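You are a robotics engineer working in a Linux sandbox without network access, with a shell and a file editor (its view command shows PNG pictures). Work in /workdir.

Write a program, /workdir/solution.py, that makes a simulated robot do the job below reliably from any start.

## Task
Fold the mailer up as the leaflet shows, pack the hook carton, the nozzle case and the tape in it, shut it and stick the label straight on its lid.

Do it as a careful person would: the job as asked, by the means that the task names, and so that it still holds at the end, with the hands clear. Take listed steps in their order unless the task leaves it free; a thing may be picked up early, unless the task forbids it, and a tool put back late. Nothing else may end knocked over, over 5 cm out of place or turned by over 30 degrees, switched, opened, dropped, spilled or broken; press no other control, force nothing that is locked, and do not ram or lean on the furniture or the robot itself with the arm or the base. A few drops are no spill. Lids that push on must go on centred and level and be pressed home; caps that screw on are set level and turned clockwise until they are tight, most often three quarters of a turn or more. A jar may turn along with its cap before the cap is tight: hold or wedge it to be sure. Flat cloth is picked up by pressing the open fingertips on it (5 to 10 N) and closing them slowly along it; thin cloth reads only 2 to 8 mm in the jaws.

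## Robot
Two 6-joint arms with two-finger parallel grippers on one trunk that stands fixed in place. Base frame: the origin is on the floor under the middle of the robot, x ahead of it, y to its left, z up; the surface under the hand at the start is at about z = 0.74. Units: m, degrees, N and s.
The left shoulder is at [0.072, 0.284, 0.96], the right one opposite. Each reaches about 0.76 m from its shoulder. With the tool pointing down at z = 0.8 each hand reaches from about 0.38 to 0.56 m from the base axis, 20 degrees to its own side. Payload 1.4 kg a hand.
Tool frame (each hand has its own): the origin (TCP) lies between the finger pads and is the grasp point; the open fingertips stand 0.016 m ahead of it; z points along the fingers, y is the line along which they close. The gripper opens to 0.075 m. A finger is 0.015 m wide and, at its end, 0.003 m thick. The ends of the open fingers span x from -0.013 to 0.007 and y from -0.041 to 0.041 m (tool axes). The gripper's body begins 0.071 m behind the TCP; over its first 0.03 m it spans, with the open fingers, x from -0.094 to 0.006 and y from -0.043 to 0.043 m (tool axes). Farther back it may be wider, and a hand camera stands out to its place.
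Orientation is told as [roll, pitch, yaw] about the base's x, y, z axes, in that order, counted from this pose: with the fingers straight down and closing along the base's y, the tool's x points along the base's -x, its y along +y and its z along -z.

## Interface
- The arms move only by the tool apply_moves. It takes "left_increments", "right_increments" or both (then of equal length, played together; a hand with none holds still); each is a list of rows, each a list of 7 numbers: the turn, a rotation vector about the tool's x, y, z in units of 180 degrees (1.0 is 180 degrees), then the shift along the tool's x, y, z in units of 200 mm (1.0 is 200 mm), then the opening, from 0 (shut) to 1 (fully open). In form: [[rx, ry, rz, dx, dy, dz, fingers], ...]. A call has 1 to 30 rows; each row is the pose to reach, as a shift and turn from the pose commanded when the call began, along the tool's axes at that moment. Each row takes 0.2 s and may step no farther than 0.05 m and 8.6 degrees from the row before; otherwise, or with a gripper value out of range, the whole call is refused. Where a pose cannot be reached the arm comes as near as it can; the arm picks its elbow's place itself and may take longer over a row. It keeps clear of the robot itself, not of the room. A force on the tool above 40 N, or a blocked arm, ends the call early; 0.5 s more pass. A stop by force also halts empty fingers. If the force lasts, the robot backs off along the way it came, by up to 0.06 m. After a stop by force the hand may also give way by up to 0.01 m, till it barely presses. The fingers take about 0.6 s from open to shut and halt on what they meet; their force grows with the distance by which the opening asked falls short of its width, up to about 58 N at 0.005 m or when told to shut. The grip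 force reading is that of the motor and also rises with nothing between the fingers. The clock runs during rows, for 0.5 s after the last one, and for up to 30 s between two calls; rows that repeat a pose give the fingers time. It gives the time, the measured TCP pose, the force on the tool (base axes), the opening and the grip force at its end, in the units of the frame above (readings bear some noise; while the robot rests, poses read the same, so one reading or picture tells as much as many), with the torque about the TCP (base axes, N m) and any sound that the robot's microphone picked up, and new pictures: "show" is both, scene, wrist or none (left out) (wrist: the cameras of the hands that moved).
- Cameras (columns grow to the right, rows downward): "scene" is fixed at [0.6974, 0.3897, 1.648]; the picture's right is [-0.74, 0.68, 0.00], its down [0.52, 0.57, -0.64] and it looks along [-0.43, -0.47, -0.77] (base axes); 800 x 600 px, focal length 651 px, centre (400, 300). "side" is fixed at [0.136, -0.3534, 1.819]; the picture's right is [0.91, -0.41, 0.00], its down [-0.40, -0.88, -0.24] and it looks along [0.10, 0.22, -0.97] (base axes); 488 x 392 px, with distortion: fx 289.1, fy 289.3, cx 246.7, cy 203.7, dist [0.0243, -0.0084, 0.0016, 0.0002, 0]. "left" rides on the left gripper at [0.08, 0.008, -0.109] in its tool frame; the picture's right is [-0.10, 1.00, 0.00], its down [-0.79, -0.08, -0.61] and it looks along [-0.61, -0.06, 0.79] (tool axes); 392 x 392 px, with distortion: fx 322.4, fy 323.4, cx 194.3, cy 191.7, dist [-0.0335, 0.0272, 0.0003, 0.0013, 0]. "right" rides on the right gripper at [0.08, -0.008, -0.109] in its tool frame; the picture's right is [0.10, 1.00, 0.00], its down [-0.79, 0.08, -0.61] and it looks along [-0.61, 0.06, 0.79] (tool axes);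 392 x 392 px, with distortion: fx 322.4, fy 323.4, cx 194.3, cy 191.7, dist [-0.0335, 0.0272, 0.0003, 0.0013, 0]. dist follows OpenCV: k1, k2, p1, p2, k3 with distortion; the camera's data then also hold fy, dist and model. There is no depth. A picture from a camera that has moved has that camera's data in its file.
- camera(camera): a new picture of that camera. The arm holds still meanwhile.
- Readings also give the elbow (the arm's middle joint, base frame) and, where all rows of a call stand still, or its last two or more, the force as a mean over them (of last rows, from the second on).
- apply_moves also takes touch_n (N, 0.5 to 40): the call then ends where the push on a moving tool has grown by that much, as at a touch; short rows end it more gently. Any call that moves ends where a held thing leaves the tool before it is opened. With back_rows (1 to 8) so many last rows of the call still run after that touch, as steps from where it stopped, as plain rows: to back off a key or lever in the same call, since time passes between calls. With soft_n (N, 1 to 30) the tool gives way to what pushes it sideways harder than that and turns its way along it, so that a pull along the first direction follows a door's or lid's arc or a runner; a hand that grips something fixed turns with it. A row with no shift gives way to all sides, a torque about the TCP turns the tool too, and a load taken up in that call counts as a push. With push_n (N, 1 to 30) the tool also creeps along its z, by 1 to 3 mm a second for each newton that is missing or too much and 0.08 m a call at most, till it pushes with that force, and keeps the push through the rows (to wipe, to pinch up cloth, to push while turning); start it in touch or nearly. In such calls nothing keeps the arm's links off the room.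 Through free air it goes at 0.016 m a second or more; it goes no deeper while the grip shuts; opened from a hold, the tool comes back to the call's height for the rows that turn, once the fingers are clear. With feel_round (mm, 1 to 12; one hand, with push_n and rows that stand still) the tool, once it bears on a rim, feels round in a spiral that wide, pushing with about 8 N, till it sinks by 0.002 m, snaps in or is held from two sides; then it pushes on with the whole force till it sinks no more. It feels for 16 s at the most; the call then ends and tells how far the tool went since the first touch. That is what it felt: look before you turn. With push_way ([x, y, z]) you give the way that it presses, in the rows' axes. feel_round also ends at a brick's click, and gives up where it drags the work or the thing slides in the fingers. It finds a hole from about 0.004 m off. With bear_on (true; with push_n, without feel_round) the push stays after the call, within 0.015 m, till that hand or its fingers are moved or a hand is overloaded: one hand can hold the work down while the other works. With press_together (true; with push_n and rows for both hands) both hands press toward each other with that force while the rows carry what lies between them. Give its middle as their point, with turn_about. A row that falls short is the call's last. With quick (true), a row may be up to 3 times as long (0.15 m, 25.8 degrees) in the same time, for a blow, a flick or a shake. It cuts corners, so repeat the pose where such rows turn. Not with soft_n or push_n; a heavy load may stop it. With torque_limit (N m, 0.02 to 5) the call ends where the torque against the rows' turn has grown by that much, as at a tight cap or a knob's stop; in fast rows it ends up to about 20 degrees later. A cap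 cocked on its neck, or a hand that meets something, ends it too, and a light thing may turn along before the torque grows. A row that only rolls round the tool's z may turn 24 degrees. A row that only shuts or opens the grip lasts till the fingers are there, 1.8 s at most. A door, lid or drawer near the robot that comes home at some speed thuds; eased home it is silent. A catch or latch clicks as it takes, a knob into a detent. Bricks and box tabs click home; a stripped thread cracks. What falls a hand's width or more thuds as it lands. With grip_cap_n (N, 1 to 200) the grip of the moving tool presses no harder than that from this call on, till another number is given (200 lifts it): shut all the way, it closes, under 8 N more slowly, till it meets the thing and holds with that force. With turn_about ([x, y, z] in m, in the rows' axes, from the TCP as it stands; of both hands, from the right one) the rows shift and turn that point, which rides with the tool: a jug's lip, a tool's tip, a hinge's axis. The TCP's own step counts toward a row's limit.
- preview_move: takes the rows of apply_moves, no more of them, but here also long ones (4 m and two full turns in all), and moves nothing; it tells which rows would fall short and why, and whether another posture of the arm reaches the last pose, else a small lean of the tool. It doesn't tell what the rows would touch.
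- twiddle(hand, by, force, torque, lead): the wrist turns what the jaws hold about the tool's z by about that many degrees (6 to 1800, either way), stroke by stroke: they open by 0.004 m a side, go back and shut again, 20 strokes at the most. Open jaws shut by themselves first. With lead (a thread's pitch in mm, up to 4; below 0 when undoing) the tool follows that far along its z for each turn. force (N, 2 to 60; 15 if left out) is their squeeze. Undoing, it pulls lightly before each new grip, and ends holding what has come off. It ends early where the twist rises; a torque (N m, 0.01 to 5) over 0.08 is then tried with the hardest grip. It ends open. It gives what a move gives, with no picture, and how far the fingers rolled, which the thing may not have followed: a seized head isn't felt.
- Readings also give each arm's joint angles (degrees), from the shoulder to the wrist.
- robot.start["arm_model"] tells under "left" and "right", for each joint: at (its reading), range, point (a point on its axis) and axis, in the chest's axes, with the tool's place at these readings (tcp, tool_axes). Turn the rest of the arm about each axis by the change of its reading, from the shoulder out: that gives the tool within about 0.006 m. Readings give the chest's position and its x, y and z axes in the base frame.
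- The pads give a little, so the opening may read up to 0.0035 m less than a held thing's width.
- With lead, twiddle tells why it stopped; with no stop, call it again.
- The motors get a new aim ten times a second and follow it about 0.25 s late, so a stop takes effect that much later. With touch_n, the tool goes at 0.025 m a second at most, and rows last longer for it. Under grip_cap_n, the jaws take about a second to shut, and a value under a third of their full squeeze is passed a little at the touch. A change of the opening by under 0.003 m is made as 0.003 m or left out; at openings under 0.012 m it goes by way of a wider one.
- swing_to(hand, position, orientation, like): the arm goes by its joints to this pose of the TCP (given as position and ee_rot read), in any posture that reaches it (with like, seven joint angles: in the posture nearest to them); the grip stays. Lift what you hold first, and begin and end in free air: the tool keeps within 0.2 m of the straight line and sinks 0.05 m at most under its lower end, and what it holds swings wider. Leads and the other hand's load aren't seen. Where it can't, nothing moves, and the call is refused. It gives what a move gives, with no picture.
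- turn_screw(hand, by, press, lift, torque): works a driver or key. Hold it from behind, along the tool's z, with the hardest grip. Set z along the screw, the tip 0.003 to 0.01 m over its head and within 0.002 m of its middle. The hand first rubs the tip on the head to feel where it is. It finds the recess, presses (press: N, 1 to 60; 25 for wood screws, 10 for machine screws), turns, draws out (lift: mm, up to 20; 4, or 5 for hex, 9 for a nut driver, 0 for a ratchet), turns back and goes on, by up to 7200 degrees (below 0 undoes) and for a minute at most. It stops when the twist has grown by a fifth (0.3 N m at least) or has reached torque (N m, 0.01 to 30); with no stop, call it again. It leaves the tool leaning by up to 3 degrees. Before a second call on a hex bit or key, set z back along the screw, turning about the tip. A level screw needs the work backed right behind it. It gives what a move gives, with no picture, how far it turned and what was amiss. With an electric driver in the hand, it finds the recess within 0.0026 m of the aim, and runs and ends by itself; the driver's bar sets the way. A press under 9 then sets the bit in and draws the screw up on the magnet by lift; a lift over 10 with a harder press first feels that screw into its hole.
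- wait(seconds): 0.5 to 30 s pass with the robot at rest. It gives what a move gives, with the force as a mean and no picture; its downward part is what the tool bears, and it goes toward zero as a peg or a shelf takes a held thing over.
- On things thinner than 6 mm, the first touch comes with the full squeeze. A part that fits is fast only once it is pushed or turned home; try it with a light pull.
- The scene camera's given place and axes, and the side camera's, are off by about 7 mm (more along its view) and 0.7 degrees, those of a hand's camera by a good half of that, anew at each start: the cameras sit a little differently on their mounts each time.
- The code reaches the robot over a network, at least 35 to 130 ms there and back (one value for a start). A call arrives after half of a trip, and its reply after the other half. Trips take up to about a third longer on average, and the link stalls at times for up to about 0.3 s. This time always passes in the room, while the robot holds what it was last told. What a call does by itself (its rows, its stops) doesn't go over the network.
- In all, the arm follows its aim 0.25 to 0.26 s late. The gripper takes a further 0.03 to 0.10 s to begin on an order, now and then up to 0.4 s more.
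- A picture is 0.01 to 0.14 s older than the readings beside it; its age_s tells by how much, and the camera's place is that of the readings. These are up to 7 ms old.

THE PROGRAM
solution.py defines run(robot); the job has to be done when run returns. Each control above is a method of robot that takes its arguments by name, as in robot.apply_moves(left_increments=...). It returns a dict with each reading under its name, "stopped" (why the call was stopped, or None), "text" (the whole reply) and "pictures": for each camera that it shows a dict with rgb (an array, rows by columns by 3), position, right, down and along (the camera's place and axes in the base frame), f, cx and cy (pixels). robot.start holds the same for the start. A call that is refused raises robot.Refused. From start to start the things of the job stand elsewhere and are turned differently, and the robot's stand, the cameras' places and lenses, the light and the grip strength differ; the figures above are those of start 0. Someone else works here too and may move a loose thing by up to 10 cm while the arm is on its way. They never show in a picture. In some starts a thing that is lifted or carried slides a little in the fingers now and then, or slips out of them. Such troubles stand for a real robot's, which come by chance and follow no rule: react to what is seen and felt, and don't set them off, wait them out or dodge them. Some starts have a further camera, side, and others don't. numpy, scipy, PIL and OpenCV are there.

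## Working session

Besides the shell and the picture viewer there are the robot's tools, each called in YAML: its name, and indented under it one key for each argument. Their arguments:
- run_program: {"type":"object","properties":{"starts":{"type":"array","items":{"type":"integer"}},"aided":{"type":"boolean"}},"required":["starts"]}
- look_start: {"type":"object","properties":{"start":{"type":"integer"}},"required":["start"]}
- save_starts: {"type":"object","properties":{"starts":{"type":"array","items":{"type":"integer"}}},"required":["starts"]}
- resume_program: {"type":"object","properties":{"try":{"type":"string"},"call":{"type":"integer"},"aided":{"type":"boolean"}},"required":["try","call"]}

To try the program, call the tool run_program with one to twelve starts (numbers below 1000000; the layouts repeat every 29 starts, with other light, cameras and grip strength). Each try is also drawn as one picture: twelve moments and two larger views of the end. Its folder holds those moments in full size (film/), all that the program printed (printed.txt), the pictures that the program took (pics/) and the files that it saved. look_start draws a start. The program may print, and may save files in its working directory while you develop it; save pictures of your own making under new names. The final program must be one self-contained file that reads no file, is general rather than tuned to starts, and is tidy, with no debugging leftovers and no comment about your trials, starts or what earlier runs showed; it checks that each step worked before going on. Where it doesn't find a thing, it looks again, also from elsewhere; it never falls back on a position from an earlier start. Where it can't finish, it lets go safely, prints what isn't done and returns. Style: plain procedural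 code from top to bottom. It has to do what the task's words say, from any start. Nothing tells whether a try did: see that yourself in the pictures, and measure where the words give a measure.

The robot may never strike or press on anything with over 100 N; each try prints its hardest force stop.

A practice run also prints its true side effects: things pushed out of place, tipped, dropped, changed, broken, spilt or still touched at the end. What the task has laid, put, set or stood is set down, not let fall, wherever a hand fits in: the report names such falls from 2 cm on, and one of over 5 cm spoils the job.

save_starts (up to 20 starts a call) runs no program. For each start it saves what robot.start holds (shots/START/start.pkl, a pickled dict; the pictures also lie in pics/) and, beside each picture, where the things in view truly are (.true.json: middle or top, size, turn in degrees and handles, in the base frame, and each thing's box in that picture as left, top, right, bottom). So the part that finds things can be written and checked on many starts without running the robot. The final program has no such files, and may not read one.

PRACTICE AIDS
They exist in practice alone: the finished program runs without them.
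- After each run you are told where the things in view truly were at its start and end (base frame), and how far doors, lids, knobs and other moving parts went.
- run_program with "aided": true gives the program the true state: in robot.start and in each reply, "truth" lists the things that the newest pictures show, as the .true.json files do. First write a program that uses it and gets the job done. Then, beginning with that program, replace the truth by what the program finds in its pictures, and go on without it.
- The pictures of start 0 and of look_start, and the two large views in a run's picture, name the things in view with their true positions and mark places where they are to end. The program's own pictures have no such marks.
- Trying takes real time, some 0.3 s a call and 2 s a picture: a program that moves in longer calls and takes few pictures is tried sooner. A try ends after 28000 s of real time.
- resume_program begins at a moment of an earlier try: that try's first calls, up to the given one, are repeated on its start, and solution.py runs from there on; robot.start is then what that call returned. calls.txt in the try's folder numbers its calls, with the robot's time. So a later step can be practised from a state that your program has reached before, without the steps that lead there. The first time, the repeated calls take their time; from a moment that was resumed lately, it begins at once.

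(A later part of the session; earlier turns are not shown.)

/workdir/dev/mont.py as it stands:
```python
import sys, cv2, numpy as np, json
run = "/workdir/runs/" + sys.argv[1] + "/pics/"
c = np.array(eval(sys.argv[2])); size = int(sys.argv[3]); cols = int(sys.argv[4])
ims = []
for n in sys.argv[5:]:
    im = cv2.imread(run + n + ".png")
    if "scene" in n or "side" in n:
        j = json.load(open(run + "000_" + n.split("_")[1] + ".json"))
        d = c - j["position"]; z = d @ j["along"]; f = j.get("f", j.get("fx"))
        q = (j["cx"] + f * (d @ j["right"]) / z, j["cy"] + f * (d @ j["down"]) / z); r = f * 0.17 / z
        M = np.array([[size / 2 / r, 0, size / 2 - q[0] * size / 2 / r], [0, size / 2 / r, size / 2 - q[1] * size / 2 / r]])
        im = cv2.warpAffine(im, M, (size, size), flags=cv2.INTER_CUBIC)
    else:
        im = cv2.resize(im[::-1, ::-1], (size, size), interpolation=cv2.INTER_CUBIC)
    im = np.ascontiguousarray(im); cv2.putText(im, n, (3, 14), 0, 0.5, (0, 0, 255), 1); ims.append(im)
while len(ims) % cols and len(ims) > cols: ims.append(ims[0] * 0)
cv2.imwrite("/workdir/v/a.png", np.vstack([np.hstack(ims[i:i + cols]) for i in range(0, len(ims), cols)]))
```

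View /workdir/v/a.png

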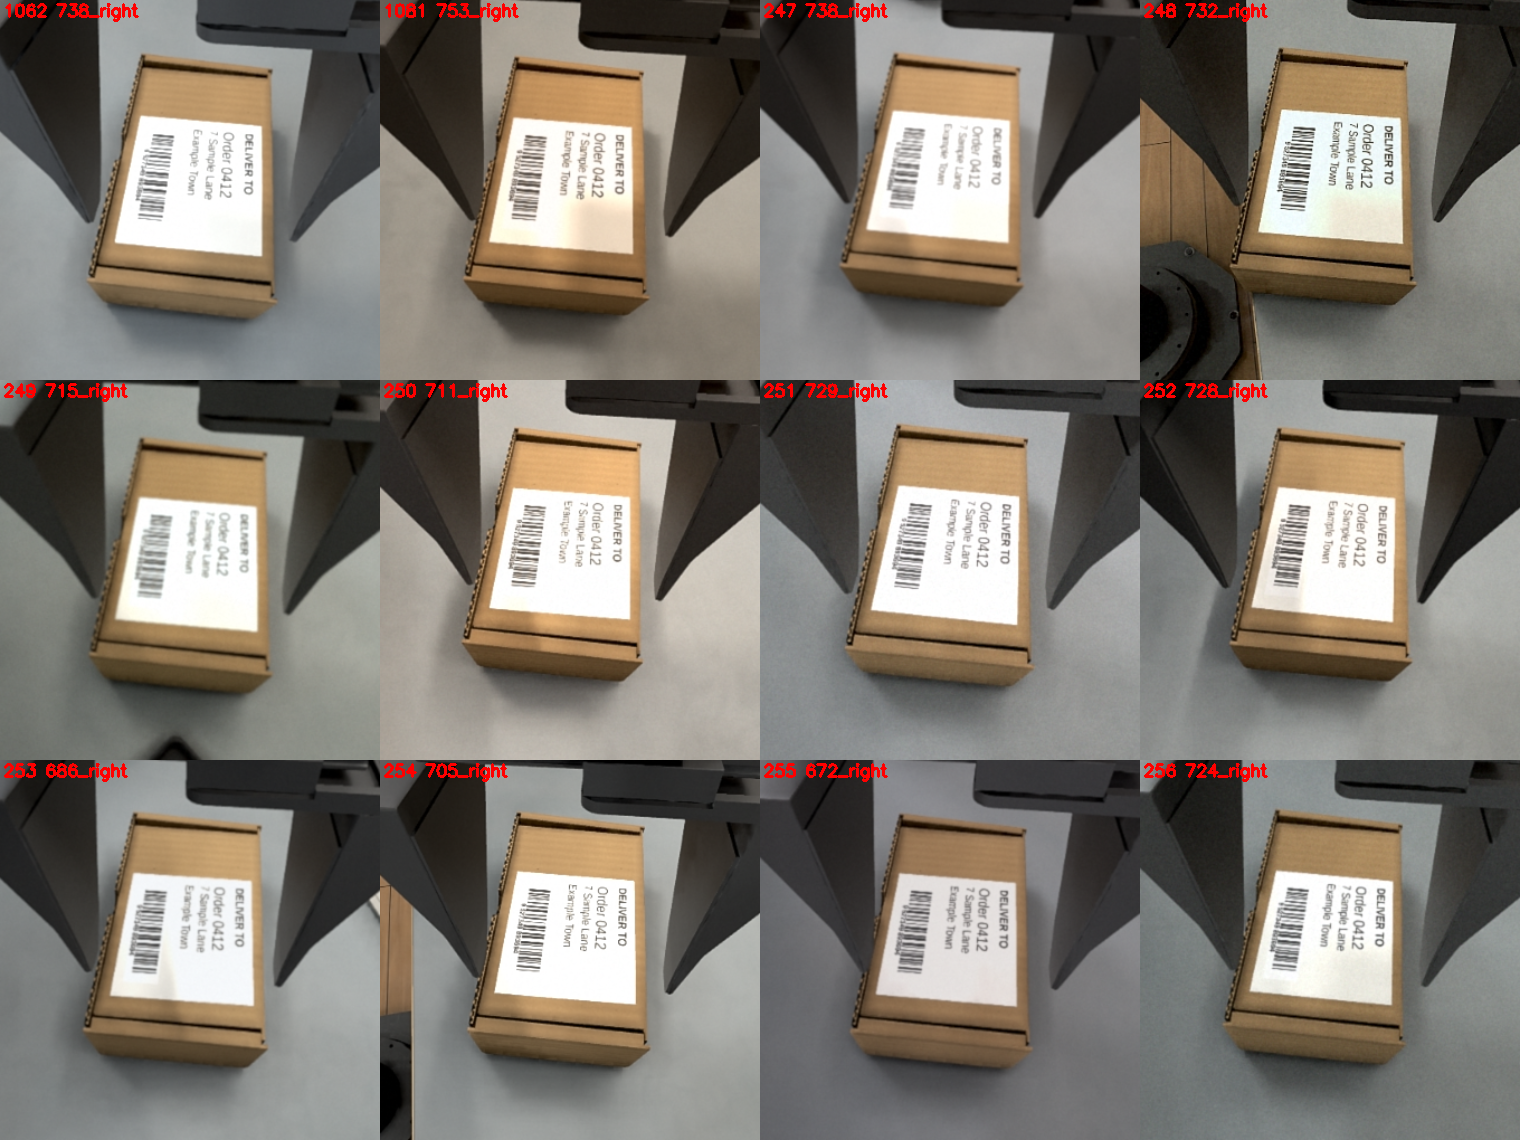

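View /workdir/v/b.png

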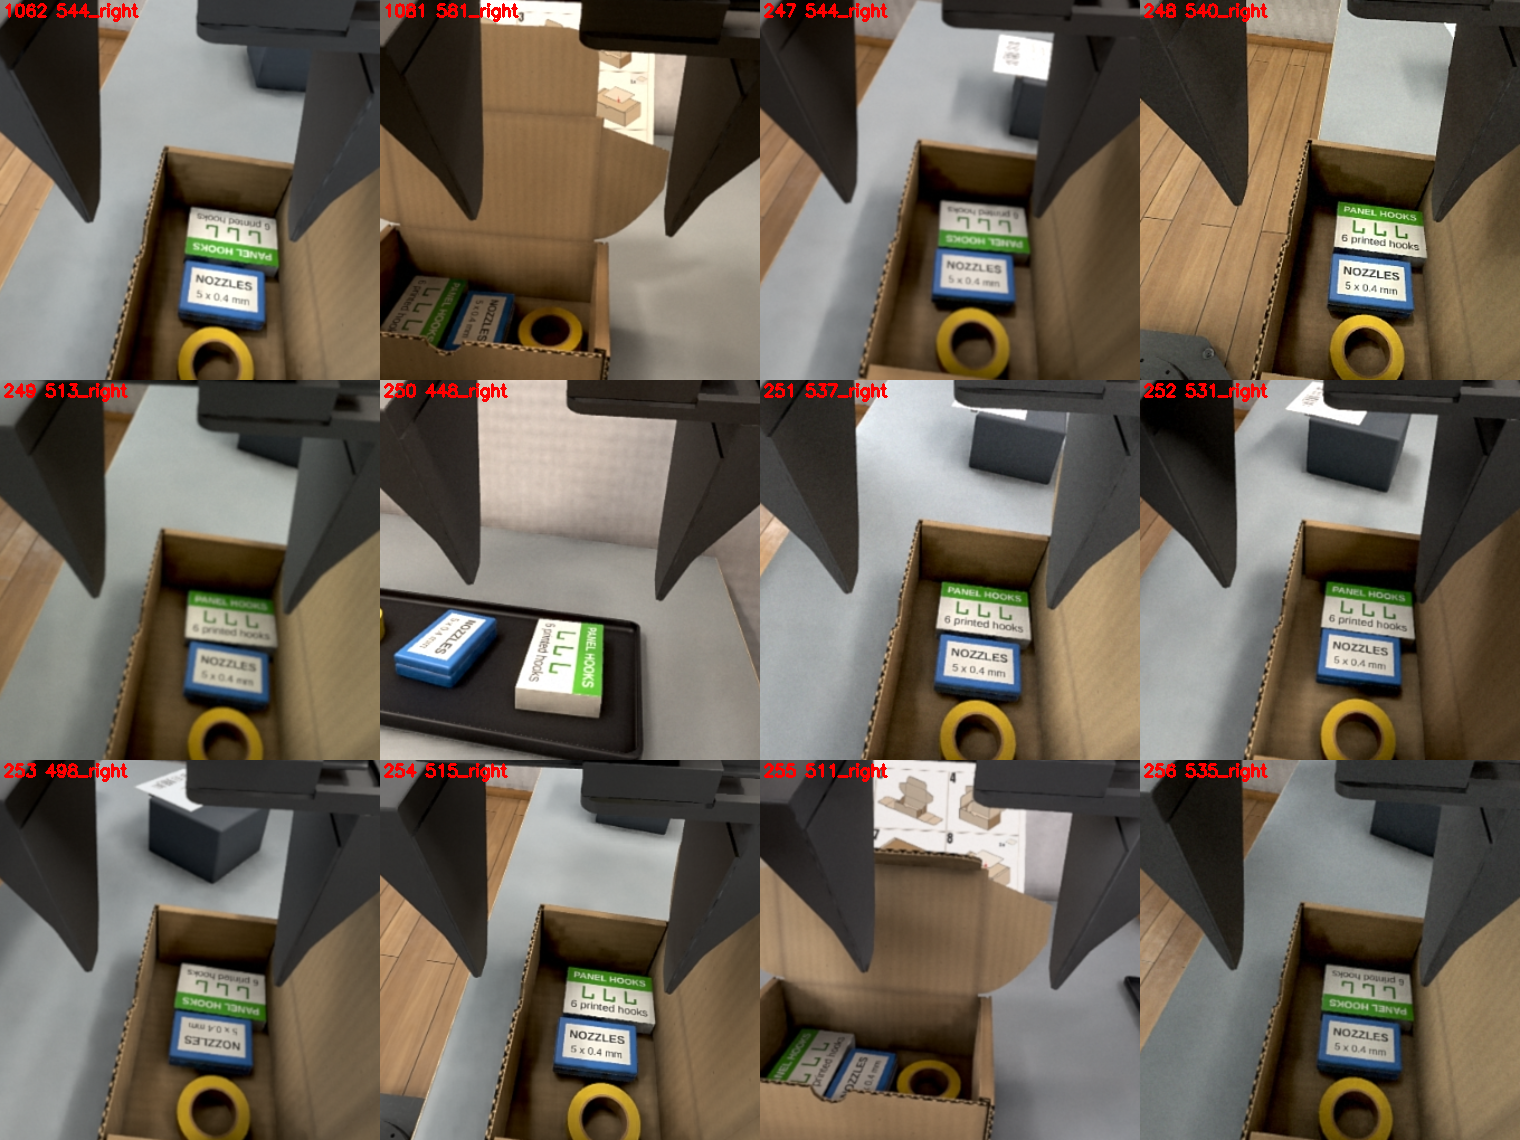

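```bash
cd /workdir && N=$(ls runs/175_start250/pics | grep right.png | awk -F_ '$1>495 && $1<570' | sed 's/.png//' | head -8 | tr '\n' ' '); echo $N; python3 dev/mont.py 175_start250 "(0.42,-0.02,0.8)" 360 4 $N
```

```text
498_right 518_right 525_right 539_right 552_right 562_right
```

View /workdir/v/a.png

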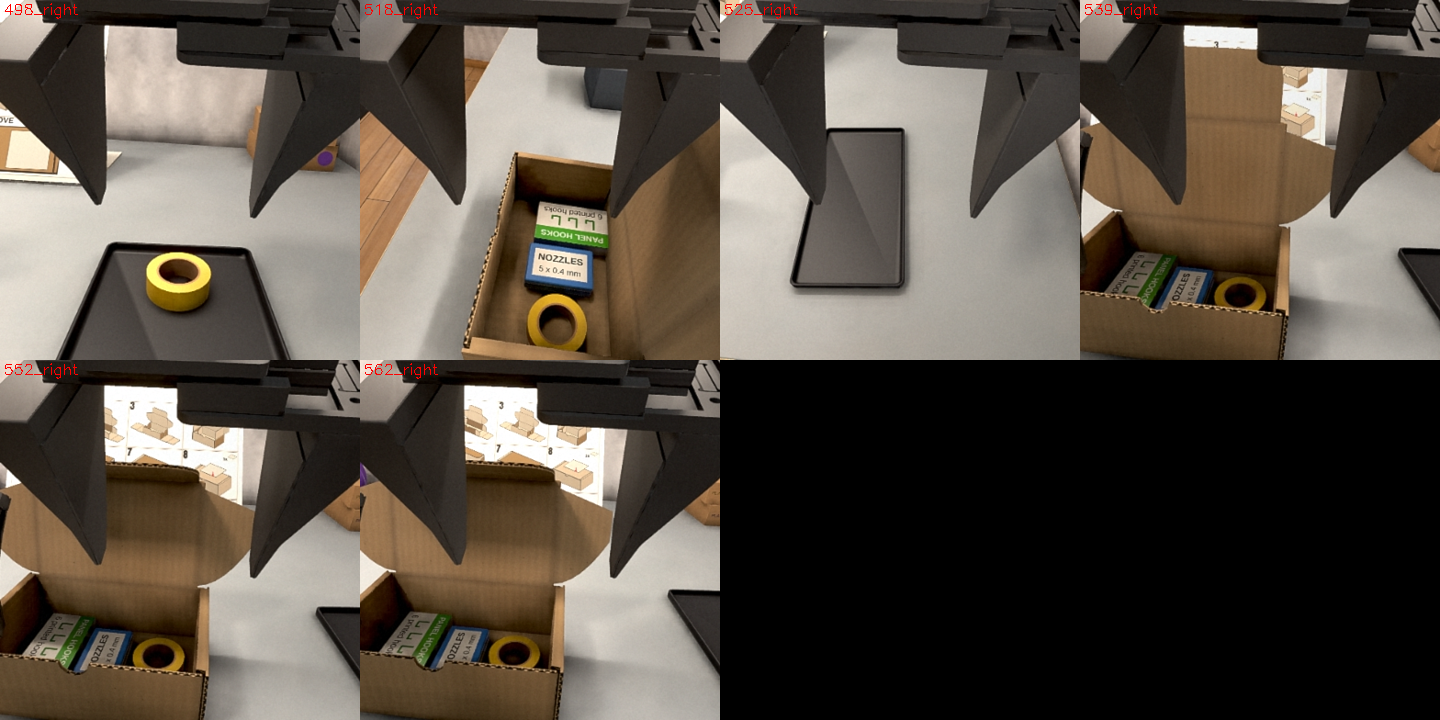

